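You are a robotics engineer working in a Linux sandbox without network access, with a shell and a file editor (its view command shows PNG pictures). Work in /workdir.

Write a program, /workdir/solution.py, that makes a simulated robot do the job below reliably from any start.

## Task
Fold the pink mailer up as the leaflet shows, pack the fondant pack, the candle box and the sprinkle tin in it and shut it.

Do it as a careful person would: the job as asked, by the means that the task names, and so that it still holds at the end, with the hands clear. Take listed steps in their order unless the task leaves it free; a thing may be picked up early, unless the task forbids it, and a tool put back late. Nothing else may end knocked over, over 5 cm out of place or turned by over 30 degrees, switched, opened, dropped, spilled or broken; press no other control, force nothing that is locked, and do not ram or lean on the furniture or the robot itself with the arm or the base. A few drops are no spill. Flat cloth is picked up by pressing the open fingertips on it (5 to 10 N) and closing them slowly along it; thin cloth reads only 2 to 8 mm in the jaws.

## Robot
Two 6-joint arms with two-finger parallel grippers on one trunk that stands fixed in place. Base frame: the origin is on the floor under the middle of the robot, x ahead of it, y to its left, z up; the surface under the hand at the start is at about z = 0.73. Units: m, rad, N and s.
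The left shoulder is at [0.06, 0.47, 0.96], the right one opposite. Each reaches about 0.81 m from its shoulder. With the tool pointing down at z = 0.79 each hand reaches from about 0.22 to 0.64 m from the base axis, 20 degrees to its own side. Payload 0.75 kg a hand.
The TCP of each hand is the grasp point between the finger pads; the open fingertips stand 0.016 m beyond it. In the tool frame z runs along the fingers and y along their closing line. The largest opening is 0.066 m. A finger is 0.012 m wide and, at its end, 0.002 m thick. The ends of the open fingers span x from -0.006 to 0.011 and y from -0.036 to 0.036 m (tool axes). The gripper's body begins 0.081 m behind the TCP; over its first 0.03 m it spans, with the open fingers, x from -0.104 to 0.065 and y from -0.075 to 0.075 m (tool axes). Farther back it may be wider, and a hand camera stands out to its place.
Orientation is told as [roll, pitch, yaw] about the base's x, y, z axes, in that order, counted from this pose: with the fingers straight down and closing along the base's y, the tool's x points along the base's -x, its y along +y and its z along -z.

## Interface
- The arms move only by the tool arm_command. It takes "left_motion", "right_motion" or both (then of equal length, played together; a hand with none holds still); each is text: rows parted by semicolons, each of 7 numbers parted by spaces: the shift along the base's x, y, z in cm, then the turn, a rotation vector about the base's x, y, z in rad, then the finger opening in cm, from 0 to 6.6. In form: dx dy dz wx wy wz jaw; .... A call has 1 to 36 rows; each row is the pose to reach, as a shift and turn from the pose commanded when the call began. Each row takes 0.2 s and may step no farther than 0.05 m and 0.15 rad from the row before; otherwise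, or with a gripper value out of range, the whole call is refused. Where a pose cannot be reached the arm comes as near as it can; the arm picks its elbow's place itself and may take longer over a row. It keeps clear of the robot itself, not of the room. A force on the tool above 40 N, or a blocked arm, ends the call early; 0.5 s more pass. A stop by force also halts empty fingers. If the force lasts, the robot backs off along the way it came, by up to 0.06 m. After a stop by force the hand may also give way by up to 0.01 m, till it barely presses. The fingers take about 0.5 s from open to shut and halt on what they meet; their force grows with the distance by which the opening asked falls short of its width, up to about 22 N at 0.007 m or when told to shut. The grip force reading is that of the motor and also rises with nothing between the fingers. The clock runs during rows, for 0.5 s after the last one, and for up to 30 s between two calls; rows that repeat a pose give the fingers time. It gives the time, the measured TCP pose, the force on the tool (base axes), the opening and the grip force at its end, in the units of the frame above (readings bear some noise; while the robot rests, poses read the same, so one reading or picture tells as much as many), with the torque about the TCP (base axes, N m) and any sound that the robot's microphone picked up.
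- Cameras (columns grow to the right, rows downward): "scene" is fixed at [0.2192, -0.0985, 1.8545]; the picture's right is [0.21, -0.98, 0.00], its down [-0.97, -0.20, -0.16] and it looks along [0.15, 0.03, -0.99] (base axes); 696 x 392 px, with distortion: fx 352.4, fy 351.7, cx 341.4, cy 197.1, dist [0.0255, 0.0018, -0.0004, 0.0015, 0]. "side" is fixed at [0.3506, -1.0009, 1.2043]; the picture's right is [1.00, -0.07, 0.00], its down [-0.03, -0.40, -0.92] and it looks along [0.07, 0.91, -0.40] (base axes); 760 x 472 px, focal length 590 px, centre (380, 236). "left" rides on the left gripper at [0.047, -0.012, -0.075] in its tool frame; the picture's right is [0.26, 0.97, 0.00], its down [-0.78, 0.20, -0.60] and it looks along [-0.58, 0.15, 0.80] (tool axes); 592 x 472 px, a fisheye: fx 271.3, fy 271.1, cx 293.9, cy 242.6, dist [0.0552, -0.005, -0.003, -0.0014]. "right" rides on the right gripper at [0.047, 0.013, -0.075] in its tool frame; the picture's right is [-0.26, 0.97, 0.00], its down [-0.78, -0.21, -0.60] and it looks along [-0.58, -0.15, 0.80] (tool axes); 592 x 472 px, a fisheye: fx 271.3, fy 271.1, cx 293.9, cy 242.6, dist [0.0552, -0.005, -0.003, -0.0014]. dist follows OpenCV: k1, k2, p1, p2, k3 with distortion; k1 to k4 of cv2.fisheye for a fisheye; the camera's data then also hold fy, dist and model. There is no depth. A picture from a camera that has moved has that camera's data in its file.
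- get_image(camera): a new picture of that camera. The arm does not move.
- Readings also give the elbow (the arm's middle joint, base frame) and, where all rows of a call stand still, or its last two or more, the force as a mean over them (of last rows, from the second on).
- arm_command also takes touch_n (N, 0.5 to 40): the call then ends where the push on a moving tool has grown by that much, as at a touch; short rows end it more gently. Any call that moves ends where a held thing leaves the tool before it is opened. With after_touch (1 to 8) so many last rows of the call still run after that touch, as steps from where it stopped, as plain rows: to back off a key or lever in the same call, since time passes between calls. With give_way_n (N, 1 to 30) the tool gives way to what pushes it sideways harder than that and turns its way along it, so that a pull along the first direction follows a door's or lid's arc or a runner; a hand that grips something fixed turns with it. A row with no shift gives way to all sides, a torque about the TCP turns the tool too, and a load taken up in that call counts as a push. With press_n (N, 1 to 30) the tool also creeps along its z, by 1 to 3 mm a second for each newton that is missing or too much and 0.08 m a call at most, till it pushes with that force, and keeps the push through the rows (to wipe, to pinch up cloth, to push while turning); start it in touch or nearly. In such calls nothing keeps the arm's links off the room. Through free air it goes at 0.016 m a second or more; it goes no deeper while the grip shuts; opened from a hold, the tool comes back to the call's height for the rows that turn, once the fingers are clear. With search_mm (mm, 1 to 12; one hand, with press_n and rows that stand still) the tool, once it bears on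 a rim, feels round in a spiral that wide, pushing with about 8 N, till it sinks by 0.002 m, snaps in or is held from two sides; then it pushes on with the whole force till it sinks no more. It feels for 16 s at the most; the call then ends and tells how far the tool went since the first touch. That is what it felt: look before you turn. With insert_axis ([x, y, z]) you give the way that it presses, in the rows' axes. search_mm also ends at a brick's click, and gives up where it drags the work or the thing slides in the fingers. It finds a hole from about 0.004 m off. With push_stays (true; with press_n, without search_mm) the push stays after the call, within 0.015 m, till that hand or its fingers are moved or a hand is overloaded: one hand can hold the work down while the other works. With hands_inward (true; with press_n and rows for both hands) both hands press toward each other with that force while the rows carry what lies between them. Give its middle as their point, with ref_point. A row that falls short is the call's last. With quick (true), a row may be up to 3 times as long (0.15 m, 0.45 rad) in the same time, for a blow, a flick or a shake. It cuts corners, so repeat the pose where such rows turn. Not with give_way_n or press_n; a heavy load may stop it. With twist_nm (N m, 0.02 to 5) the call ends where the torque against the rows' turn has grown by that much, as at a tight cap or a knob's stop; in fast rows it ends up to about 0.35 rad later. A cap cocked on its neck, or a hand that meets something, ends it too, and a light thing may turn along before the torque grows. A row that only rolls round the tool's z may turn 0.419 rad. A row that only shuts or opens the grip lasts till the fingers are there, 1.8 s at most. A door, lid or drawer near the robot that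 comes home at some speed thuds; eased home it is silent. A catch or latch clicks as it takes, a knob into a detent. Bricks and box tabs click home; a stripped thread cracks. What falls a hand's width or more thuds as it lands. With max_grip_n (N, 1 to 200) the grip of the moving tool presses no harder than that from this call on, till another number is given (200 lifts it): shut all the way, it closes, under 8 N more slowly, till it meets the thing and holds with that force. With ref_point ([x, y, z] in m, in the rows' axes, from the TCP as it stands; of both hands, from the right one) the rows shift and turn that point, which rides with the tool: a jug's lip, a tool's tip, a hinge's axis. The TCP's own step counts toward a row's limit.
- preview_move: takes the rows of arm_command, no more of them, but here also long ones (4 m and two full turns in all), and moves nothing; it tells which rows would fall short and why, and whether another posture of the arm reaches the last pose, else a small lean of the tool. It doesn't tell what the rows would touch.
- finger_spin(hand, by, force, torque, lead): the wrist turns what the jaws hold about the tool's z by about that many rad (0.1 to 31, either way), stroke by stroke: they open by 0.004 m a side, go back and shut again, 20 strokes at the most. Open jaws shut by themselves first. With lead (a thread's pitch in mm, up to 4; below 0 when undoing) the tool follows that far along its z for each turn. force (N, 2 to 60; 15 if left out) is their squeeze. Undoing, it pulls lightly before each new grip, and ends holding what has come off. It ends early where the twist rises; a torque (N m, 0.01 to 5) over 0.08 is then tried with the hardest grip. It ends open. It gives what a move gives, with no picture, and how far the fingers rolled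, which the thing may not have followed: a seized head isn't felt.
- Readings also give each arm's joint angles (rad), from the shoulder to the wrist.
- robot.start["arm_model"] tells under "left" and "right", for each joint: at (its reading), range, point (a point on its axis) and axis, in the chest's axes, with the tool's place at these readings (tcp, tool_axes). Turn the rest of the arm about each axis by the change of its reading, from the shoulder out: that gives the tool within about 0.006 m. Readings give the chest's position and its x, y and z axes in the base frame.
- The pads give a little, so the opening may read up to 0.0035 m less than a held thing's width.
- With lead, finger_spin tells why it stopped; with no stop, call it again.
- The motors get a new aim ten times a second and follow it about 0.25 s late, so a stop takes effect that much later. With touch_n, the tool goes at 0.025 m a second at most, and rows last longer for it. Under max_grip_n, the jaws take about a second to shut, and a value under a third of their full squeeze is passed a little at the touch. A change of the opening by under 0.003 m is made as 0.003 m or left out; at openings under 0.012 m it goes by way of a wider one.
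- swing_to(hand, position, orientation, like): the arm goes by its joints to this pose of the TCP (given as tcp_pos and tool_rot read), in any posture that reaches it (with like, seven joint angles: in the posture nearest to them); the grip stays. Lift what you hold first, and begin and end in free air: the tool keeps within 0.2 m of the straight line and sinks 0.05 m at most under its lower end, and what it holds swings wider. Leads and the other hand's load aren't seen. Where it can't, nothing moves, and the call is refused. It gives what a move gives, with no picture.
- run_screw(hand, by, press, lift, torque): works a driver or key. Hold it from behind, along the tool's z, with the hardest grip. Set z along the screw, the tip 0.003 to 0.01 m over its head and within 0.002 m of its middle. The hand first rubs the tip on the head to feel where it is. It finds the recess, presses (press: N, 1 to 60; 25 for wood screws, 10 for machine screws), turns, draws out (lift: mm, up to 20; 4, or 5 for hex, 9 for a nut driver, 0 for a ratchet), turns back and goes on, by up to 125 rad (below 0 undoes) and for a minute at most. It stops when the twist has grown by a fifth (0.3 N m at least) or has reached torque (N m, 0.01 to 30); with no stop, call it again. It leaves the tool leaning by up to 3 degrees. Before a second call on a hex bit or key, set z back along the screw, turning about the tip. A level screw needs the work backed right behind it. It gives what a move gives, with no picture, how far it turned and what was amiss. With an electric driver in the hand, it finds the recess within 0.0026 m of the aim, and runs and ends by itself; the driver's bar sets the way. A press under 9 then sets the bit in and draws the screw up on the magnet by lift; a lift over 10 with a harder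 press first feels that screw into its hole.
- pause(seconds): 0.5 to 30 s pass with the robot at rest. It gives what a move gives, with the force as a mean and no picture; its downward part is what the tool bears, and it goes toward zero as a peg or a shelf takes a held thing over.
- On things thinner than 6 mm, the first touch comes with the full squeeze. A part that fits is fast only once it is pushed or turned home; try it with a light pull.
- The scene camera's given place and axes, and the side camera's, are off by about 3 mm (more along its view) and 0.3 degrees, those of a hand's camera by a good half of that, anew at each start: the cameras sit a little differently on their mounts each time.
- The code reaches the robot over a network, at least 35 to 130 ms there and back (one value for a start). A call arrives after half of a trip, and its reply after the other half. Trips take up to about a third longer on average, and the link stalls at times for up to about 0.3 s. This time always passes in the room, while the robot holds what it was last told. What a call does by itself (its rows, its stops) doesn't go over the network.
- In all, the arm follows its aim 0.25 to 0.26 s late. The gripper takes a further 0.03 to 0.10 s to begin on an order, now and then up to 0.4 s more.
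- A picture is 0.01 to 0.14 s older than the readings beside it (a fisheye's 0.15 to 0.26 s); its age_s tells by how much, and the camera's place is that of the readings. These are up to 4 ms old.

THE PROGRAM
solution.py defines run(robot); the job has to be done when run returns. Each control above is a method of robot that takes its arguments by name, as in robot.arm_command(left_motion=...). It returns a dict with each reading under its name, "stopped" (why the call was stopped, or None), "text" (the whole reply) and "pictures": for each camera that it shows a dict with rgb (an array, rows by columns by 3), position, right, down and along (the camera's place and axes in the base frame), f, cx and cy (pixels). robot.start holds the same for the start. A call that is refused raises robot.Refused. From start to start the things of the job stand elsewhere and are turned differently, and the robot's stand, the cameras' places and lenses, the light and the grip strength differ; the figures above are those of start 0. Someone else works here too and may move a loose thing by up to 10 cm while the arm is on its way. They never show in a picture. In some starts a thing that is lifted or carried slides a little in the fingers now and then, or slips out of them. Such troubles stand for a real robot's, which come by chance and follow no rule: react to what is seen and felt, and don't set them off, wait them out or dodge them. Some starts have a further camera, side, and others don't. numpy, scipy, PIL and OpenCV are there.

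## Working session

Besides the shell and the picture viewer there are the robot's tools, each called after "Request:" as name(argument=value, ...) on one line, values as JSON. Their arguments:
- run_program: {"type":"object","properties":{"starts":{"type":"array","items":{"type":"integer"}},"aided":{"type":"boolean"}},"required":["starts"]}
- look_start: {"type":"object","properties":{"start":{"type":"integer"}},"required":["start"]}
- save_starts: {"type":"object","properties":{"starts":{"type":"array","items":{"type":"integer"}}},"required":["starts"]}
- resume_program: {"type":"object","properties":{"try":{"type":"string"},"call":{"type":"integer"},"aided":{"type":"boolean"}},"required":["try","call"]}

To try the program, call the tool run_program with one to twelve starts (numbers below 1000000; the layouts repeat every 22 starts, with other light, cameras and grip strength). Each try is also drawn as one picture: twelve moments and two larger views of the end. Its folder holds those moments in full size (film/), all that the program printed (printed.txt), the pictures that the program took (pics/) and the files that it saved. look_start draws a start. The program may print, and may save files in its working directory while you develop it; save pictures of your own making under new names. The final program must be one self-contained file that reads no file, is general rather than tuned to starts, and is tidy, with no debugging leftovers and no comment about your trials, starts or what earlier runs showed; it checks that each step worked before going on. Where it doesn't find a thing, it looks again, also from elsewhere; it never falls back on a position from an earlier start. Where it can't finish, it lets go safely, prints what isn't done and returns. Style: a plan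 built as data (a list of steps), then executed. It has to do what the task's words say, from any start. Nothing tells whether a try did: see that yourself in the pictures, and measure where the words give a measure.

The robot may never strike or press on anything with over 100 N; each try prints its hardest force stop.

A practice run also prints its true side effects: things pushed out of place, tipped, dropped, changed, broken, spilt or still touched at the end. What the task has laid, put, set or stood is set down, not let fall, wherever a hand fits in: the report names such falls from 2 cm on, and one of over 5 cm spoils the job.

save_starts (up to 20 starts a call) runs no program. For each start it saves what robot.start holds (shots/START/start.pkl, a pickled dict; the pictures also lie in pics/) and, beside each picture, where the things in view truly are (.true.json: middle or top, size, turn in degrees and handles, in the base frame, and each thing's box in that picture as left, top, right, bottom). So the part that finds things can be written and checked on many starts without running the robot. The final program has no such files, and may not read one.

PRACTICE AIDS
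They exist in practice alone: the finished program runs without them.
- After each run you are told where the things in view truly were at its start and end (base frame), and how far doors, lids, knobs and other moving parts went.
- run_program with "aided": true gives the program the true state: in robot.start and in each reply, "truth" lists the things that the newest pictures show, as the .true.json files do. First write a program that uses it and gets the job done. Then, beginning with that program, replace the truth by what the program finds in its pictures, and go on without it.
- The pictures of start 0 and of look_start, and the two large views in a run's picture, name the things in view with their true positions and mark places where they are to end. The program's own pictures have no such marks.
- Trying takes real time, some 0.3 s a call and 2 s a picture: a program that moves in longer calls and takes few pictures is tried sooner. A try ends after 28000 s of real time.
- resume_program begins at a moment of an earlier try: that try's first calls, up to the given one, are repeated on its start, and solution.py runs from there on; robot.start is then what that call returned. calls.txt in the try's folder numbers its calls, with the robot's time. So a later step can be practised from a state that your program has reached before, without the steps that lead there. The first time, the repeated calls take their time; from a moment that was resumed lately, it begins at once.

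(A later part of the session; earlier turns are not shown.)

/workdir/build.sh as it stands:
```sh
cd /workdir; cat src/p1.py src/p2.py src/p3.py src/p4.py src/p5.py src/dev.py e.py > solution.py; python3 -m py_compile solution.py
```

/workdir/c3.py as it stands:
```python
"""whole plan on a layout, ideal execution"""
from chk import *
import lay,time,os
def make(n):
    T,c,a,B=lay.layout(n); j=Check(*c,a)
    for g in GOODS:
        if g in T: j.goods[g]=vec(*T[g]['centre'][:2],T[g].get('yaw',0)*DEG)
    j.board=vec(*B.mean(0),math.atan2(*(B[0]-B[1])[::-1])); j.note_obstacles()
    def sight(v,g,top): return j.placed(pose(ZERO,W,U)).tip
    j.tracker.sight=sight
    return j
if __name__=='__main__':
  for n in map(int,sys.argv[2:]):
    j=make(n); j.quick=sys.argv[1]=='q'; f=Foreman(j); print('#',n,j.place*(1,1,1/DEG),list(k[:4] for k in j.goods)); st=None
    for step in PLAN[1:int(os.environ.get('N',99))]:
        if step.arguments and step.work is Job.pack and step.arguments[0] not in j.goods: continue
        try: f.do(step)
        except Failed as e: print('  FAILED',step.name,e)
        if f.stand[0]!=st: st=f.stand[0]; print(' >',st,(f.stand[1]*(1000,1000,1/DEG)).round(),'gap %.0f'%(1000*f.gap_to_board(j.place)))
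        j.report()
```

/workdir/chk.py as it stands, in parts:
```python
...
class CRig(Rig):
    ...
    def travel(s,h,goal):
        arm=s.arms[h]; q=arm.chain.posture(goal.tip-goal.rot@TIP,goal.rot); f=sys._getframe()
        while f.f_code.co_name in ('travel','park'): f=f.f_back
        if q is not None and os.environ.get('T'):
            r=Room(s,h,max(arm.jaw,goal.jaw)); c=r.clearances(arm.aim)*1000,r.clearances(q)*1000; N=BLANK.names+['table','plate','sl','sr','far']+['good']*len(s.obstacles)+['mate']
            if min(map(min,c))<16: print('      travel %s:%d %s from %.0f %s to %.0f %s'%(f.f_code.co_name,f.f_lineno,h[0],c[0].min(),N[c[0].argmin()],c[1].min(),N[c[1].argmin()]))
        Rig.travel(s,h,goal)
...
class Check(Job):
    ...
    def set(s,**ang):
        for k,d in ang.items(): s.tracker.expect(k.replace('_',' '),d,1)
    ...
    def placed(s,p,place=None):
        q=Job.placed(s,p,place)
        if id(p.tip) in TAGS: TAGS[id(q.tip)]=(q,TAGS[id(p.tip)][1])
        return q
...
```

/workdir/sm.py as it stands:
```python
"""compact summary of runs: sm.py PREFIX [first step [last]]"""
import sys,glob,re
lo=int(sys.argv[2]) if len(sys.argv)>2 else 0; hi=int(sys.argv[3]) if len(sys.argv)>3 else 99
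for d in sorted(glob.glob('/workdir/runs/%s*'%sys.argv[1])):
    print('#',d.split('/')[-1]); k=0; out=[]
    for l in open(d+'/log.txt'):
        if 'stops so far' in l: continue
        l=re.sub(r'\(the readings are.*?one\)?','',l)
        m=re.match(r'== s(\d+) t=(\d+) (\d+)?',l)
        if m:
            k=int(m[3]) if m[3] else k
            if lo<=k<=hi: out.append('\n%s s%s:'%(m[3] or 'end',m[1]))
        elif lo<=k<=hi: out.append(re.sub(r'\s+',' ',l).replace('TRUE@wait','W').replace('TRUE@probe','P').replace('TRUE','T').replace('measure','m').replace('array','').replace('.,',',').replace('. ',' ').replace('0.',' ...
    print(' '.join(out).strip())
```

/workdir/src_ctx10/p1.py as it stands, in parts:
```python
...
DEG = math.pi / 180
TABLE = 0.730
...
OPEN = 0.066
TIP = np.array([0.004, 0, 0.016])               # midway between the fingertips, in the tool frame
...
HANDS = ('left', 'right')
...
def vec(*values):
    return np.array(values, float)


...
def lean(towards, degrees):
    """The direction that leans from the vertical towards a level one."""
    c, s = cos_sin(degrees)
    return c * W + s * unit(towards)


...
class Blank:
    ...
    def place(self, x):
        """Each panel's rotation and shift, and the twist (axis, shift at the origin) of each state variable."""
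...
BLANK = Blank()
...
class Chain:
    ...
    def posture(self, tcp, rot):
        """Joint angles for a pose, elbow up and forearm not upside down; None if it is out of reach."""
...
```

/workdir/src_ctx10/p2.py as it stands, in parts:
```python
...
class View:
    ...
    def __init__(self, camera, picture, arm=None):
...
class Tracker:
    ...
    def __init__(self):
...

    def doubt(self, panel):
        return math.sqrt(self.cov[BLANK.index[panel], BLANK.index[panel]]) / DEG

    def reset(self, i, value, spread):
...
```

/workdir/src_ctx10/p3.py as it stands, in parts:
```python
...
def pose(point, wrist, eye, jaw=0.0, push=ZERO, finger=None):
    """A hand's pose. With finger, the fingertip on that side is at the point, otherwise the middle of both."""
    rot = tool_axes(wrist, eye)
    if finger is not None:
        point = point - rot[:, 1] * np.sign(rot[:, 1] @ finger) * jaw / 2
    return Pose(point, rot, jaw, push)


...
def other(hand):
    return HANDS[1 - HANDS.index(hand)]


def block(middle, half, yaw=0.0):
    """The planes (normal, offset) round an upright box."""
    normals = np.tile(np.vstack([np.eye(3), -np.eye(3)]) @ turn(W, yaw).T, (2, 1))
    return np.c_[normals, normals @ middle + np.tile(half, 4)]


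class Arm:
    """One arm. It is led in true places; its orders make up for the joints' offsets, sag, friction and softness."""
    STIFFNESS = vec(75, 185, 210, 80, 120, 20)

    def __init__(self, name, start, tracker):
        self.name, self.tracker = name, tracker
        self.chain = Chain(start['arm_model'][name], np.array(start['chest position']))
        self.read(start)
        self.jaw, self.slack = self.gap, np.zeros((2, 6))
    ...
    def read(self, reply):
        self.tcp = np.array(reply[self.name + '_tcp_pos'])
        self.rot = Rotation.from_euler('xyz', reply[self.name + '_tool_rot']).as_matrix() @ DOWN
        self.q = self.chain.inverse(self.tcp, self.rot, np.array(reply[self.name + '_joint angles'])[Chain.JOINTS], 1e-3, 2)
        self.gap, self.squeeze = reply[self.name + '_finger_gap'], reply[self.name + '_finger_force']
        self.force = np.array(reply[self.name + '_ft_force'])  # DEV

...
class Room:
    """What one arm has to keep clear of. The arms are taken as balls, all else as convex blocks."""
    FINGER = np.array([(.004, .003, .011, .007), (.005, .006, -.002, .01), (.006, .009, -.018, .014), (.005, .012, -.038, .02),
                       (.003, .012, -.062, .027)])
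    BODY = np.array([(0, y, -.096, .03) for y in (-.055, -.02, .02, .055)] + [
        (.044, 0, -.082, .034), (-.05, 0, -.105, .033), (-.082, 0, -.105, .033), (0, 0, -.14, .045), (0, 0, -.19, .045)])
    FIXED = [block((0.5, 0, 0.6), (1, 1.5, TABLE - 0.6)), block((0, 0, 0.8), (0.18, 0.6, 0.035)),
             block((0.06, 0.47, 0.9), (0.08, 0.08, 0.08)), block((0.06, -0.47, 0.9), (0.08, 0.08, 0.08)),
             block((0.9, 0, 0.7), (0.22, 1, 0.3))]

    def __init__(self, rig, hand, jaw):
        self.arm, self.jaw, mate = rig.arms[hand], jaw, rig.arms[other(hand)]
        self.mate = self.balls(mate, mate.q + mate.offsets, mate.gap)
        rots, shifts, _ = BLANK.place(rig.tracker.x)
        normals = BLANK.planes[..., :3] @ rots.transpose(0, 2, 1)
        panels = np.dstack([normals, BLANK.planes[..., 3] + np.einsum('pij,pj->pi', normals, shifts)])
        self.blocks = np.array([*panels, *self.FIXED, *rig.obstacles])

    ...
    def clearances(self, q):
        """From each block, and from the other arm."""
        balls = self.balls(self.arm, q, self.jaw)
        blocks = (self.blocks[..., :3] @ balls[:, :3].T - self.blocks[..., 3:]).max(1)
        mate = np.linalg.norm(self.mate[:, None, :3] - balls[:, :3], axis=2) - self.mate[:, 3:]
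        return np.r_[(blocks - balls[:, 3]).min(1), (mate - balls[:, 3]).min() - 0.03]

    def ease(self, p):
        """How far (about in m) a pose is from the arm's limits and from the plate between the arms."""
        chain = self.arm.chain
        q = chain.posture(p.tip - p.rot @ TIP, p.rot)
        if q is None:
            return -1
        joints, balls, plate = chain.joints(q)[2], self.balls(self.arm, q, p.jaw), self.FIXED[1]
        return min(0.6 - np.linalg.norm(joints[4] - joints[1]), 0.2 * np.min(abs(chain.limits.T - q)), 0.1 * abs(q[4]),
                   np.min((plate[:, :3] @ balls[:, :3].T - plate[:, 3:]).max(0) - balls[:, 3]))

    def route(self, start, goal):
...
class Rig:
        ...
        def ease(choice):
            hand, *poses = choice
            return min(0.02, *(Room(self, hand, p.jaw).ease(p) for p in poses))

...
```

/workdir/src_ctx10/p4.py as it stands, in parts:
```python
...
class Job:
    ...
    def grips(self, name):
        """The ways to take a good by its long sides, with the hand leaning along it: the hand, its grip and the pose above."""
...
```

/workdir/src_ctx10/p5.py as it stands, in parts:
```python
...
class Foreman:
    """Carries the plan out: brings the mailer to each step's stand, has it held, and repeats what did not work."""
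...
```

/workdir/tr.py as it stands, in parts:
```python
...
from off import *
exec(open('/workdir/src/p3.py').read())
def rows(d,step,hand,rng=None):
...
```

```bash
cd /workdir && cat lay.py | head -30; export OMP_NUM_THREADS=1; cat > c8.py <<'E'
from c3 import *
for n in range(22):
    j=make(n); print(n,(j.place*(1000,1000,1/DEG)).round(),'board',(j.board*(1000,1000,1/DEG)).round(),end=' ')
    for g in j.goods:
        r={}
        for h,a,b in j.grips(g): r[h]=max(r.get(h,-1),min(Room(j.rig,h,OPEN).ease(p) for p in (a,b)))
        print(g[:4],(j.goods[g]*(1000,1000,1/DEG)).round().astype(int),'L%.0f R%.0f'%(r['left']*1000,r['right']*1000),end=' ')
    print()
E
python3 c8.py
```

```text
import json,glob,numpy as np
def layout(n):
    T={}
    for f in glob.glob('/workdir/shots/%d/pics/*.true.json'%n):
        d=json.load(open(f)); T.update({t['name']:t for t in (d if isinstance(d,list) else d['things'])})
    m=T['pink mailer']; b=T.get('goods board')
    if b: c=np.array(b['centre'][:2]); a=np.radians(b['yaw'])
    else:
        c=np.array(T['fondant pack']['centre'][:2]); d=np.array((T.get('candle box') or T['sprinkle tin'])['centre'][:2])-c; a=np.arctan2(d[1],d[0])+np.pi/2
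    R=np.array([[np.cos(a),-np.sin(a)],[np.sin(a),np.cos(a)]])
    return T,m['centre'][:2],m['yaw']+90,c+np.array([[.065,.14],[-.065,.14],[-.065,-.14],[.065,-.14]])@R.T
if __name__=='__main__':
    for n in range(22):
        T,c,a,B=layout(n); i=np.argsort(B[:,1])[:2]; print(n,c,a,B[i].round(3).tolist(),[(k[:4],T[k]['centre'][:2]) for k in ('candle box','sprinkle tin') if k in T])
0 [ 299. -285.   -5.] board [ 292.  153. -177.] cand [ 297   63 -173] L75 R-41 fond [292 153 178] L85 R-1000 spri [ 287  243 -177] L66 R-1000 
1 [ 335. -217.  -28.] board [411. 199.  59.] cand [333 244  63] L75 R-1000 fond [411 199  54] L98 R-1000 spri [488 153  59] L57 R-1000 
2 [278. -87. -14.] board [ 436.  239. -137.] cand [ 498  173 -133] L72 R-1000 fond [ 436  239 -142] L91 R-1000 spri [ 375  305 -137] L80 R-1000 
3 [ 361. -303.    7.] board [397.  67.  86.] cand [486  60 -90] L66 R-1000 fond [397  67 -99] L76 R52 spri [307  74 -94] L91 R54 
4 [ 371. -265.    1.] board [ 588.  151. -167.] cand [568 239  17] L75 R-1000 fond [588 151   8] L55 R-1000 spri [609  63  13] L23 R-1000 
5 [ 372. -189.  -15.] board [503. 256. 158.] cand [537 339 -18] L24 R-1000 fond [503 256 -27] L21 R-1000 spri [469 173 -22] L72 R-1000 
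6 [ 339. -312.    1.] board [538.  56.  -3.] cand [ 534  -34 -179] L-1000 R31 fond [538  56 172] L48 R-1000 spri [542 146 177] L56 R-1000 
7 [ 306. -347.  -56.] board [413. 142. -45.] cand [477 206 -41] L29 R-1000 fond [413 142 -50] L23 R-1000 spri [350  78 -45] L82 R55 
8 [ 371. -272.  -16.] board [364. 128.  95.] cand [274 120  99] L26 R26 fond [364 128  90] L61 R19 spri [454 136  95] L66 R-1000 
9 [ 438. -268.  -29.] board [ 464.  159. -155.] cand [ 503   78 -151] L42 R-1000 fond [ 464  159 -160] L83 R-1000 spri [ 426  240 -155] L90 R-1000 
10 [ 288. -285.    2.] board [411. 116.  67.] cand [ 493   81 -109] L53 R-1000 fond [ 411  116 -118] L88 R9 spri [ 328  152 -113] L88 R28 
11 [ 400. -264.  -42.] board [331. 174. 114.] cand [249 137 118] L24 R14 fond [331 174 109] L80 R-1000 spri [413 210 114] L91 R-1000 
12 [ 366. -311.   15.] board [ 463.  101. -107.] cand [ 549   74 -103] L16 R-1000 fond [ 463  101 -112] L73 R-1000 spri [ 377  127 -107] L91 R29 
13 [ 347. -303.   11.] board [486.  41.  23.] cand [ 521  -42 -153] L-1000 R54 fond [ 486   41 -162] L41 R20 spri [ 451  124 -157] L63 R-1000 
14 [ 280. -275.    6.] board [364. 150.  51.] cand [ 434   94 -125] L72 R15 fond [ 364  150 -134] L96 R-1000 spri [ 293  206 -129] L75 R-1000 
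15 [ 419. -211.  -20.] board [554. 167.  16.] cand [530 253  20] L70 R-1000 fond [554 167  11] L70 R-1000 spri [579  80  16] L50 R-1000 
16 [ 350. -341.   -6.] board [426.  80. 122.] cand [503 128 -54] L50 R-1000 fond [426  80 -63] L42 R-1000 spri [350  33 -58] L62 R56 
17 [ 359. -189.  -14.] board [496. 236. 129.] cand [426 179 133] L35 R-1000 fond [496 236 124] L46 R-1000 spri [565 293 129] L55 R-1000 
18 [ 309. -138.   31.] board [ 425.  257. -146.] cand [ 476  183 -142] L85 R-1000 fond [ 425  257 -151] L93 R-1000 spri [ 374  331 -146] L78 R-1000 
19 [ 329. -326.  -10.] board [ 432.   81. -125.] cand [ 506   30 -121] L-1000 R21 fond [ 432   81 -130] L63 R28 spri [ 358  132 -125] L93 R33 
20 [ 268. -295.   17.] board [359. 106.  88.] cand [269 109  92] L14 R14 fond [359 106  83] L63 R42 spri [449 103  88] L56 R13 
21 [ 305. -291.    0.] board [479. 157. -32.] cand [527 233 -28] L30 R-1000 fond [479 157 -37] L27 R-1000 spri [431  81 -32] L54 R39 
```

```bash
cd /workdir && python3 - <<'E'
import re
p='src/p3.py'; s=open(p).read()
s=s.replace('''    def __init__(self, rig, hand, jaw):
        self.arm, self.jaw, mate = rig.arms[hand], jaw, rig.arms[other(hand)]
        self.mate = self.balls(mate, mate.q + mate.offsets, mate.gap)
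        rots, shifts, _ = BLANK.place(rig.tracker.x)
''','''    def __init__(self, rig, hand, jaw, place=None):
        self.arm, self.jaw, mate = rig.arms[hand], jaw, rig.arms[other(hand)]
        self.mate = self.balls(mate, mate.q + mate.offsets, mate.gap)
        rots, shifts, _ = BLANK.place(rig.tracker.moved_to(place))
''')
s=s.replace('''        """How far (about in m) a pose is from the arm's limits and from the plate between the arms."""
        chain = self.arm.chain
        q = chain.posture(p.tip - p.rot @ TIP, p.rot)
        if q is None:
            return -1
        joints, balls, plate = chain.joints(q)[2], self.balls(self.arm, q, p.jaw), self.FIXED[1]
        return min(0.6 - np.linalg.norm(joints[4] - joints[1]), 0.2 * np.min(abs(chain.limits.T - q)), 0.1 * abs(q[4]),
                   np.min((plate[:, :3] @ balls[:, :3].T - plate[:, 3:]).max(0) - balls[:, 3]))
''','''        """How far (about in m) a pose is from the arm's limits and, but for the fingers, from the mailer and the plate."""
        chain = self.arm.chain
        q = chain.posture(p.tip - p.rot @ TIP, p.rot)
        if q is None:
            return -1
        joints, blocks = chain.joints(q)[2], self.blocks[:len(BLANK.names) + 1]
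        return min(0.6 - np.linalg.norm(joints[4] - joints[1]), 0.2 * np.min(abs(chain.limits.T - q)), 0.1 * abs(q[4]),
                   gaps(blocks, self.balls(self.arm, q, p.jaw)[2 * len(self.FINGER):]).min())
''')
s=s.replace('''        blocks = (self.blocks[..., :3] @ balls[:, :3].T - self.blocks[..., 3:]).max(1)
        mate = np.linalg.norm(self.mate[:, None, :3] - balls[:, :3], axis=2) - self.mate[:, 3:]
        return np.r_[(blocks - balls[:, 3]).min(1), (mate - balls[:, 3]).min() - 0.03]
''','''        mate = np.linalg.norm(self.mate[:, None, :3] - balls[:, :3], axis=2) - self.mate[:, 3:]
        return np.r_[gaps(self.blocks, balls), (mate - balls[:, 3]).min() - 0.03]
''')
s=s.replace('''class Arm:''','''def gaps(blocks, balls):
    """How far each block is from the nearest of the balls (x, y, z, radius)."""
    return ((blocks[..., :3] @ balls[:, :3].T - blocks[..., 3:]).max(1) - balls[:, 3]).min(1)


class Arm:''')
s=s.replace('''    FIXED = [block((0.5, 0, 0.6), (1, 1.5, TABLE - 0.6)), block((0, 0, 0.8), (0.18, 0.6, 0.035)),
             block((0.06, 0.47, 0.9), (0.08, 0.08, 0.08)), block((0.06, -0.47, 0.9), (0.08, 0.08, 0.08)),
             block((0.9, 0, 0.7), (0.22, 1, 0.3))]
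''','''    PLATE = block((0, 0, 0.8), (0.18, 0.6, 0.035))      # that the arms stand on
    FIXED = [PLATE, block((0.5, 0, 0.6), (1, 1.5, TABLE - 0.6)), block((0.9, 0, 0.7), (0.22, 1, 0.3)),
             block((0.06, 0.47, 0.9), (0.08, 0.08, 0.08)), block((0.06, -0.47, 0.9), (0.08, 0.08, 0.08))]
''')
open(p,'w').write(s)
p='src/p2.py'; s=open(p).read()
s=s.replace('''    def doubt(self, panel):
        return math.sqrt(self.cov[BLANK.index[panel], BLANK.index[panel]]) / DEG
''','''    def moved_to(self, place):
        """The state with the blank at another place (x, y, yaw), if one is given."""
        x = self.x.copy()
        if place is not None:
            x[[0, 1, 3]] = place
        return x
''')
open(p,'w').write(s)
E
grep -n "\.doubt(" src/*.py *.py | head; sed -i "s/\['table','plate','sl','sr','far'\]/['plate','table','far','sl','sr']/" chk.py
export OMP_NUM_THREADS=1; cat > c9.py <<'E'
from c3 import *
def erect(j):
    j.set(front=88,back=90)
    for s in HANDS: j.set(**{s+'_front_ear':90,s+'_back_ear':90,s+'_outer':90,s+'_top':86,s+'_inner':94})
if __name__=='__main__':
  J={n:make(n) for n in (6,13,19)}
  for j in J.values(): erect(j)
  f={n:Foreman(j) for n,j in J.items()}
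  for a in (-30,-7,15,40,65):
   for x in (.33,.37):
    o=[]
    for y in (-.175,-.24,-.3,-.36):
        pl=vec(x,y,a*DEG); r=[]
        for n,j in J.items():
            R=Room(j.rig,'right',OPEN,pl)
            r.append(max(min(R.ease(p) for p in (g,b)) for h,g,b in j.grips('candle box') if h=='right'))
        d=[R.ease(j.placed(pose(vec(.006,v,w),lean(-U,25),W,.05),pl)) for v in (-.031,.031) for w in (.008,.1)]
        o.append('%s d%s'%((np.array(r)*1000).round().astype(int),(np.array(d)*1000).round().astype(int)))
    print(a,x,' | '.join(o))
  pl=vec(.335,-.11,280*DEG); R=Room(j.rig,'left',OPEN,pl)
  print([round(1000*R.ease(j.placed(pose(vec(.006,v,w),lean(-U,25),W,.05),pl))) for v in (-.031,.031) for w in (.008,.1)])
E
python3 c9.py
```

```text
t4.py:13:        f=t.update(*V_); out.append(([t.angle(p) for p in panels],f.hits,f.misses,[t.explained(v) for v in V_],[t.doubt(p) for p in panels]))
-30 0.33 [ -3 -33 -23] d[-5 23 -3 23] | [27  8 11] d[-5 23 -3 23] | [31 50 21] d[-5 23 -3 23] | [31 54 21] d[-5 23 -3 23]
-30 0.37 [-19 -25 -11] d[-3 23 -3 23] | [ 9 -2 21] d[-3 23 -3 23] | [31 47 21] d[-3 23 -3 23] | [31 54 21] d[-3 23 -3 23]
-7 0.33 [-22 -32 -31] d[-9 23 -3 23] | [  9 -18  -9] d[-9 23 -3 23] | [29 33 21] d[-9 23 -3 23] | [31 54 21] d[-9 23 -3 23]
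-7 0.37 [-27 -29 -21] d[-3 23 -3 23] | [  8  -7 -16] d[-3 23 -3 23] | [31 25 21] d[-3 23 -3 23] | [31 54 21] d[-3 23 -3 23]
15 0.33 [-26 -35 -34] d[ -3  23 -10  23] | [-10 -24 -24] d[ -3  23 -10  23] | [13 17  3] d[ -3  23 -10  23] | [31 49 21] d[-1000 -1000   -10    23]
15 0.37 [-22 -36 -30] d[-3 23 -3 23] | [  4 -26 -13] d[-3 23 -3 23] | [28 17 21] d[-3 23 -3 23] | [31 50 21] d[-1000 -1000    -3    23]
40 0.33 [-31 -32 -39] d[-3 14 -3 23] | [-25 -26 -33] d[-3 23 -3 23] | [-3  1 -9] d[   -3    23 -1000    13] | [31 33 21] d[-3 23 -3 23]
40 0.37 [-30 -25 -30] d[   -3 -1000    -3    23] | [-16 -24 -28] d[   -3    23    -3 -1000] | [20 10  5] d[-3 23 -3 23] | [31 45 21] d[-3 23 -3 23]
65 0.33 [-30 -33 -33] d[-3 23 -3 23] | [-23 -13 -28] d[-3 23 -3 23] | [ -7   6 -12] d[-3 23 -3 23] | [21 25  6] d[-3 23 -3 23]
65 0.37 [-22 -26 -28] d[-3 23 -3 23] | [-23 -26 -33] d[-3 23 -3 23] | [ 6 -1 -6] d[-3 23 -3 23] | [26 39 21] d[-3 23 -3 23]
[-3, 23, -3, 23]
```

```bash
cd /workdir && export OMP_NUM_THREADS=1; python3 sm.py 057_start 3 3 | cut -c1-330; python3 tr.py 057_start3 3 right 105 148 | cut -c1-150
```

```text
# 057_start0
3 s66: drag [ 394 -27.]; W (.399 -.270 -5) back=73; m@104 front 1/0; FAILED@104 the card is not bent far enough []; 
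3 s106: m@125 front 1/0; FAILED@125 the card is not bent far enough []; 
3 s127: W (.402 -.271 -4); m@146 front 3/2; FAILED@146 the card is not bent far enough []; 
3 s166: W (.407 -.274 -2) front=75; m@189 front 42/42; T front=42;
# 057_start1
3 s80: drag [ 392 -27.]; W (.397 -.268 -5) front=8 back=73; m@118 front 8/8; FAILED@118 the card is not bent far enough []; 
3 s120: W front=79; m@138 front 44/44; T front=44;
# 057_start13
3 s79: drag [ 390 -295.]; W (.389 -.288 1) back=73; m@119 front 3/2; FAILED@119 the card is not bent far enough []; 
3 s121: W (.393 -.288 2) front=77; m@139 front 44/43; T front=43;
# 057_start16

# 057_start19
3 s95: drag [ 383 -29.]; W (.383 -.292 -7) front=7 back=74; m@132 front 7/7; FAILED@132 the card is not bent far enough []; 
3 s134: W front=77; m@151 front 43/43; T front=43;
# 057_start2
3 s89: drag [ 392 -27.]; W (.403 -.271 -7) front=4 back=74; m@128 front 5/4; FAILED@128 the card is not bent far enough []; 
3 s130: W front=78; m@151 front 44/43; T front=43;
# 057_start21
3 s78: drag [ 402 -27.]; W (.405 -.269 3) front=10 back=74; m@116 front 10/10; FAILED@116 the card is not bent far enough []; 
3 s118: W front=79; m@135 front 44/44; T front=44;
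# 057_start3
3 s77: drag [ 399 -27.]; drag [ 399 -27.]; W (.399 -.276 -1) front=5 back=73; m@130 front 6/5; FAILED@130 the card is not bent far enough []; 
3 s132: W (.402 -.277 0) front=79; m@149 front 44/44; T front=44;
# 057_start4
3 s84: drag [ 400 -27.]; W (.402 -.273 2) front=8 back=73; m@122 front 9/8; FAILED@122 the card is not bent far enough []; 
3 s124: W front=80; m@142 front 45/44; T front=44;
# 057_start5
3 s88: drag [ 394 -27.]; W (.392 -.273 -5) front=8 back=74; m@126 front 8/8; FAILED@126 the card is not bent far enough []; 
3 s128: W front=80; m@147 front 45/44; T front=44;
# 057_start7
3 s115: drag [ 394 -28.]; W (.399 -.285 -6) front=80 back=73; m@153 front 40/40; T front=40;
# 057_start9
3 s78: drag [ 393 -27.]; W (.394 -.270 -6) front=6 back=74; m@117 front 6/6; FAILED@117 the card is not bent far enough []; 
3 s119: W (.397 -.270 -5) front=75; m@136 front 42/42; T front=42;
# s/057_start3
  106 [-127. -234.  200.] err [-1.3  0.3 -0.6] push [0. 0. 0.] F [5. 1. 1.] gap 66
  110 [-106.   75.   75.] err [ 0.7 -0.   0.6] push [0. 0. 0.] F [-4. -7.  2.] gap 66
  112 [-106.   75.   16.] err [-0.1 -0.2  0.1] push [0. 0. 0.] F [1. 1. 4.] gap 66
  114 [-107.   74.    5.] err [-0.6 -1.2  1.4] push [ 0.  0. -7.] F [-5. -6. 20.] gap 66
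  115 [-103.   75.    8.] err [-0.8  0.5 -2.1] push [0. 0. 0.] F [-4. -3.  0.] gap 66
  116 [-101.   76.   10.] err [ 1.4  0.6 -0.3] push [0. 0. 0.] F [-2. -0. -6.] gap 66
  119 [-104.   73.    4.] err [-1.3 -1.5  0.1] push [ 0.  0. -3.] F [-1. -2.  8.] gap 66
  120 [-100.   75.    5.] err [-0.8  0.1  1. ] push [ 6.  0. -1.] F [-12.  -7.   2.] gap 66
  121 [-98.  74.   5.] err [ 0.8 -1.   1.1] push [13.  0. -1.] F [-19.  -6.   1.] gap 66
  122 [-59.  69.  73.] err [ 4.3 -5.6 -1.7] push [ 4.  0. -5.] F [-6. -7.  2.] gap 19
  123 [-58.  69.  73.] err [ 5.3 -5.7 -1.3] push [ 4.  0. -5.] F [-4. -5.  1.] gap 19
  125 [-87.  73.  56.] err [ 2.7 -1.6  1.2] push [ 2. -0. -2.] F [2. 1. 4.] gap 47
  126 [-92.  74.  84.] err [-0.4 -0.7 -0.3] push [0. 0. 0.] F [-1. -1. -6.] gap 47
  127 [-81.  14. 114.] err [ 0.1 -1.1 -0.5] push [0. 0. 0.] F [ 5.  6. -4.] gap 47
  133 [-105.   75.   76.] err [0.5 0.4 1.9] push [0. 0. 0.] F [-4. -8.  2.] gap 66
  135 [-105.   75.   24.] err [0.4 0.1 1.2] push [0. 0. 0.] F [2. 2. 4.] gap 66
  137 [-101.   74.   11.] err [ 0.1 -0.6  0.6] push [0. 0. 0.] F [-6. -5.  3.] gap 66
  138 [-100.   74.    5.] err [ 0.9 -1.3  0.7] push [0. 0. 0.] F [-4. -6.  4.] gap 66
  139 [-99.  75.   5.] err [-0.5  0.5  0.4] push [ 6.  0. -2.] F [-13.  -5.   8.] gap 66
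  141 [-63.  71.  63.] err [-3.  -3.5 -5.7] push [ 4. -0. -5.] F [-10.  -5.   2.] gap 20
  142 [-61.  71.  63.] err [-1.4 -3.6 -5.3] push [ 4. -0. -5.] F [-8. -4.  2.] gap 20
  144 [-86.  72.  47.] err [ 2.1 -2.4 -0.8] push [ 2.  0. -2.] F [ 0. -2.  2.] gap 46
  145 [-91.  74.  77.] err [-0.5 -0.7 -0.5] push [0. 0. 0.] F [-0. -1. -6.] gap 46
  146 [-79.  15. 109.] err [ 1.4 -0.1  1.5] push [0. 0. 0.] F [ 5.  6. -4.] gap 46
```

```bash
cd /workdir && export OMP_NUM_THREADS=1; python3 tr.py 057_start0 3 right 84 146 | cut -c1-150;  python3 tr.py 057_start0 3 left 76 146 | cut -c1-150; grep -n "look\|find" runs/057_start0/log.txt | head
```

```text
# s/057_start0
  85 [ -97. -238.  200.] err [-2.8 -0.4 -0.4] push [0. 0. 0.] F [ 4. -0. -1.] gap 66
  86 [-105.   78.   76.] err [0.9 3.3 1.6] push [0. 0. 0.] F [-1. -4.  3.] gap 66
  88 [-107.   77.   16.] err [-0.5  1.5 -0.4] push [0. 0. 0.] F [-0.  1.  4.] gap 66
  90 [-107.   76.    5.] err [-1.3  0.7  0.8] push [ 0.  0. -7.] F [-2. -2. 15.] gap 66
  91 [-102.   75.    8.] err [ 0.1 -0.5 -1.5] push [0. 0. 0.] F [-4. -4.  1.] gap 66
  92 [-102.   75.    9.] err [-0.2 -0.5 -0.6] push [0. 0. 0.] F [ 1.  4. -6.] gap 66
  93 [-102.   76.    5.] err [0.4 1.4 1. ] push [ 0.  0. -3.] F [-1. -2.  5.] gap 66
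  94 [-98.  75.   5.] err [1.4 0.4 1. ] push [ 6. -0. -1.] F [-10.  -5.   2.] gap 66
  95 [-97.  74.   6.] err [ 2.3 -1.1  1.6] push [13.  0. -1.] F [-17.  -7.   4.] gap 66
  96 [-59.  69.  72.] err [ 3.8 -5.7 -2.6] push [ 4.  0. -5.] F [-5. -7.  1.] gap 19
  97 [-58.  70.  72.] err [ 4.7 -5.3 -2.2] push [ 4.  0. -5.] F [-3. -3. -1.] gap 19
  99 [-85.  73.  56.] err [ 4.  -2.   2.4] push [ 2.  0. -2.] F [1. 2. 3.] gap 47
  100 [-91.  74.  83.] err [-0.1 -1.3 -1.2] push [0. 0. 0.] F [ 0.  0. -6.] gap 47
  101 [-81.  14. 113.] err [ 0.  -1.4 -0.9] push [0. 0. 0.] F [ 6.  6. -3.] gap 47
  107 [-105.   76.   77.] err [1.2 1.2 3.2] push [0. 0. 0.] F [-3. -6.  2.] gap 66
  109 [-106.   76.   18.] err [0.5 0.7 1.2] push [0. 0. 0.] F [2. 1. 4.] gap 66
  111 [-107.   74.    4.] err [-1.1 -1.3  0.4] push [ 0.  0. -7.] F [-5. -8. 16.] gap 66
  112 [-103.   75.    8.] err [-0.8 -0.5 -1.7] push [0. 0. 0.] F [-4. -4. -0.] gap 66
  113 [-103.   74.   10.] err [-0.5 -0.6 -0.3] push [0. 0. 0.] F [-0.  0. -6.] gap 66
  114 [-102.   76.    5.] err [0.3 1.4 0.7] push [ 0.  0. -3.] F [-2. -3.  5.] gap 66
  115 [-98.  75.   6.] err [ 1.  -0.3  1.5] push [ 6. -0. -1.] F [-10.  -5.   2.] gap 66
  117 [-59.  69.  72.] err [ 3.3 -6.5 -2.3] push [ 4. -0. -5.] F [-5. -7.  1.] gap 21
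  118 [-58.  69.  73.] err [ 4.7 -5.9 -1.9] push [ 4. -0. -5.] F [-3. -6.  2.] gap 21
  120 [-86.  72.  55.] err [ 3.4 -3.2  0.8] push [ 2.  0. -2.] F [ 1. -1.  3.] gap 47
  121 [-90.  73.  84.] err [ 0.8 -2.1 -0.4] push [0. 0. 0.] F [-0. -0. -6.] gap 47
  122 [-81.  13. 114.] err [ 0.2 -2.5 -0.1] push [0. 0. 0.] F [ 5.  6. -4.] gap 47
  128 [-105.   75.   77.] err [1.1 0.3 3.2] push [0. 0. 0.] F [-4. -7.  3.] gap 66
  130 [-106.   76.   19.] err [0.2 0.7 1.8] push [0. 0. 0.] F [2. 1. 4.] gap 66
  132 [-107.   74.    4.] err [-0.6 -1.   0.3] push [ 0.  0. -7.] F [-1. -4. 17.] gap 66
  133 [-103.   73.    8.] err [-1.3 -2.2 -2.4] push [0. 0. 0.] F [-3. -3.  0.] gap 66
  134 [-102.   75.   10.] err [ 0.2  0.1 -0.2] push [0. 0. 0.] F [-1. -1. -6.] gap 66
  135 [-100.   78.    6.] err [2.  2.9 1.6] push [ 0.  0. -3.] F [-1. -2.  5.] gap 66
  136 [-98.  76.   6.] err [1.1 0.9 1.9] push [ 6. -0. -1.] F [-11.  -5.   3.] gap 66
  138 [-57.  70.  73.] err [ 4.8 -5.2 -1.5] push [ 4. -0. -5.] F [-6. -6.  2.] gap 21
  139 [-56.  70.  73.] err [ 5.8 -4.7 -1.2] push [ 4. -0. -5.] F [-3. -4.  2.] gap 21
  141 [-86.  73.  55.] err [ 3.2 -2.5  1. ] push [ 2.  0. -2.] F [2. 1. 4.] gap 47
  142 [-91.  75.  84.] err [ 0.4  0.  -0.2] push [0. 0. 0.] F [-0. -1. -6.] gap 47
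  143 [-81.  13. 113.] err [-0.5 -2.  -0.7] push [0. 0. 0.] F [ 5.  7. -5.] gap 47
# s/057_start0
  77 [-179.  475.  201.] err [-1.6  1.4  0.6] push [0. 0. 0.] F [ 3. -2. -1.] gap 66
  82 [-16. 171.  92.] err [-0.5 -0.4 -2. ] push [0. 0. 0.] F [-10.  10.   4.] gap 50
  84 [ -5. 141.  19.] err [-0.2  1.  -0.6] push [0. 0. 0.] F [-12.  14.   4.] gap 50
  85 [ -3. 139.   7.] err [ 1.6 -1.2  0.6] push [ -6.   0. -17.] F [ 4.  7. 28.] gap 50
  96 [ -3. 138.   7.] err [ 2.2 -1.7  0.7] push [ -6.  -0. -17.] F [-1.  8. 26.] gap 50
  107 [ -6. 140.   7.] err [ 2.  -1.9  0.7] push [ -6.   0. -17.] F [ 4.  5. 25.] gap 50
1:== s0 t=0 0 find the mailer and the goods
70:   look r@378 77/8  lt -6/0
75:   look r@389 88/12  lt -7/0
76:   look r@391 51/11  lt -7/0 li 6/0
81:   look r@410 94/19  lt -7/5 li 18/7
86:   look r@422 65/10  lt -5/7 li 19/8
92:   look r@437 71/9  lt 47/56 li 18/8
141:   look r@634 85/12  rw 89/96
145:   find@649  [-13.4  -2.5  -1.9] rw 89/95
```

```bash
cd /workdir && export OMP_NUM_THREADS=1; grep -n "held thing" runs/057*/log.txt | cut -c1-220; for s in 0 21; do python3 sm.py 057_start$s 23 23 | head -4 | cut -c1-420; done; grep -n "" runs/057_start21/calls.txt | sed -n '530,560p' | cut -c1-200
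```

```text
runs/057_start1/log.txt:108:   TEXT 493 stopped in row 6 (left hand): the held thing left the tool; the commanded pose is now the measured one
runs/057_start1/log.txt:109:   FAILED@493 the left arm stopped short (stopped in row 6 (left hand): the held thing left the tool; the commanded pose is now the measured one) ['pack:1478', 'travel:862', 'travel:762']
runs/057_start1/log.txt:146:   TEXT 644 stopped in row 1 (right hand): the held thing left the tool; the commanded pose is now the measured one
runs/057_start1/log.txt:147:   FAILED@644 the right arm stopped short (stopped in row 1 (right hand): the held thing left the tool; the commanded pose is now the measured one) ['shut_lid:1549']
runs/057_start13/log.txt:131:   TEXT 571 stopped in row 19 (right hand): the held thing left the tool; the commanded pose is now the measured one
runs/057_start13/log.txt:132:   FAILED@571 the right arm stopped short (stopped in row 19 (right hand): the held thing left the tool; the commanded pose is now the measured one) ['shut_lid:1546']
runs/057_start21/log.txt:121:   TEXT 546 stopped in row 19 (right hand): the held thing left the tool; the commanded pose is now the measured one
runs/057_start21/log.txt:122:   FAILED@546 the right arm stopped short (stopped in row 19 (right hand): the held thing left the tool; the commanded pose is now the measured one) ['shut_lid:1546']
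# 057_start0
23 s631: look r@634 85/12 rw 89/96; TEXT 636 stopped in row 19 (right hand): the force on the tool passed its limit at 47 N (the readings are from after the stop); the commanded pose is now the md on; FAILED@636 the right arm stopped short (stopped in row 19 (right hand): the force on the tool passed its limit at 47 N ['shut_lid:1546']; T (.336 -.174 -8) lid=6 tuck=115 cand IN[ 9 31 12.] yaw 0 tilt 0 fond IN[ 15 -31 
23 s656: TEXT 665 stopped in row 16 (right hand): the force on the tool passed its limit at 48 N (the readings are from after the stop); the commanded pose is now the md on; FAILED@665 the right arm stopped short (stopped in row 16 (right hand): the force on the tool passed its limit at 48 N ['shut_lid:1546']; T (.329 -.173 -11) cand IN[ 8 30 12.] yaw 0 tilt 0 fond IN[ 16 -33 12.] yaw 0 tilt 0 spri IN[18 -6 29.] yaw 
23 s685: FORCE 689 [([-12, 12, 33.]), ([ 5, -1, -.])]; P (.325 -.173 -12) lid=46 lw=102 cand IN[ 9 31 11.] yaw -1 tilt 0 fond IN[ 14 -33 11.] yaw -1 tilt 0 spri IN[18 -6 28.] yaw -53 tilt 0; P lid=64 lw=122; TEXT 697 stopped in row 13 (right hand): the force on the tool passed its limit at 48 N (the readings are from after the stop); the commanded pose is now the md on; FAILED@697 the right arm stopped short (stopped
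# 057_start21
23 s541: TEXT 546 stopped in row 19 (right hand): the held thing left the tool; the commanded pose is now the md one; FAILED@546 the right arm stopped short (stopped in row 19 (right hand): the held thing left the tool; the commanded pose is now the md one) ['shut_lid:1546']; T lid=48 tuck=112 spri IN[18 3 28.] yaw -22 tilt 0; find@559 lid -1/25; 
23 s566: P (.333 -.176 -8) lw=105 lt=95 li=85 cand IN[ 6 32 11.] yaw -7 tilt 0 fond IN[ 11 -30 11.] yaw -2 tilt 0; P lid=65 lw=132; TEXT 578 stopped in row 13 (right hand): the force on the tool passed its limit at 53 N (the readings are from after the stop); the commanded pose is now the md on; FAILED@578 the right arm stopped short (stopped in row 13 (right hand): the force on the tool passed its limit at 53 N ['sh
23 s598: P lid=51 tuck=114 lw=103; P lid=66 lw=126; TEXT 610 stopped in row 13 (right hand): the force on the tool passed its limit at 43 N (the readings are from after the stop); the commanded pose is now the md on; FAILED@610 the right arm stopped short (stopped in row 13 (right hand): the force on the tool passed its limit at 43 N ['shut_lid:1551']; T lid=72 tuck=102 lw=98; 
530:530 1131.2 s arm_command
531:531 1136.3 s arm_command
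532:532 1136.4 s get_image
533:533 1143.1 s arm_command
534:534 1151.7 s pause
535:535 1151.8 s get_image
536:536 1154.7 s arm_command
537:537 1156.3 s arm_command
538:538 1156.5 s get_image
539:539 1156.6 s get_image
540:540 1156.7 s get_image
541:541 1160.9 s get_image
542:542 1167.8 s arm_command
543:543 1169.4 s arm_command
544:544 1169.5 s get_image
545:545 1170.9 s arm_command
546:546 1175.9 s arm_command
547:547 1176.0 s get_image
548:548 1176.2 s get_image
549:549 1177.0 s swing_to
550:550 1179.7 s arm_command
551:551 1185.3 s arm_command
552:552 1186.2 s swing_to
553:553 1187.0 s swing_to
554:554 1189.5 s arm_command
555:555 1193.9 s arm_command
556:556 1194.8 s swing_to
557:557 1194.9 s get_image
558:558 1195.0 s get_image
559:559 1195.2 s get_image
560:560 1200.2 s arm_command
```

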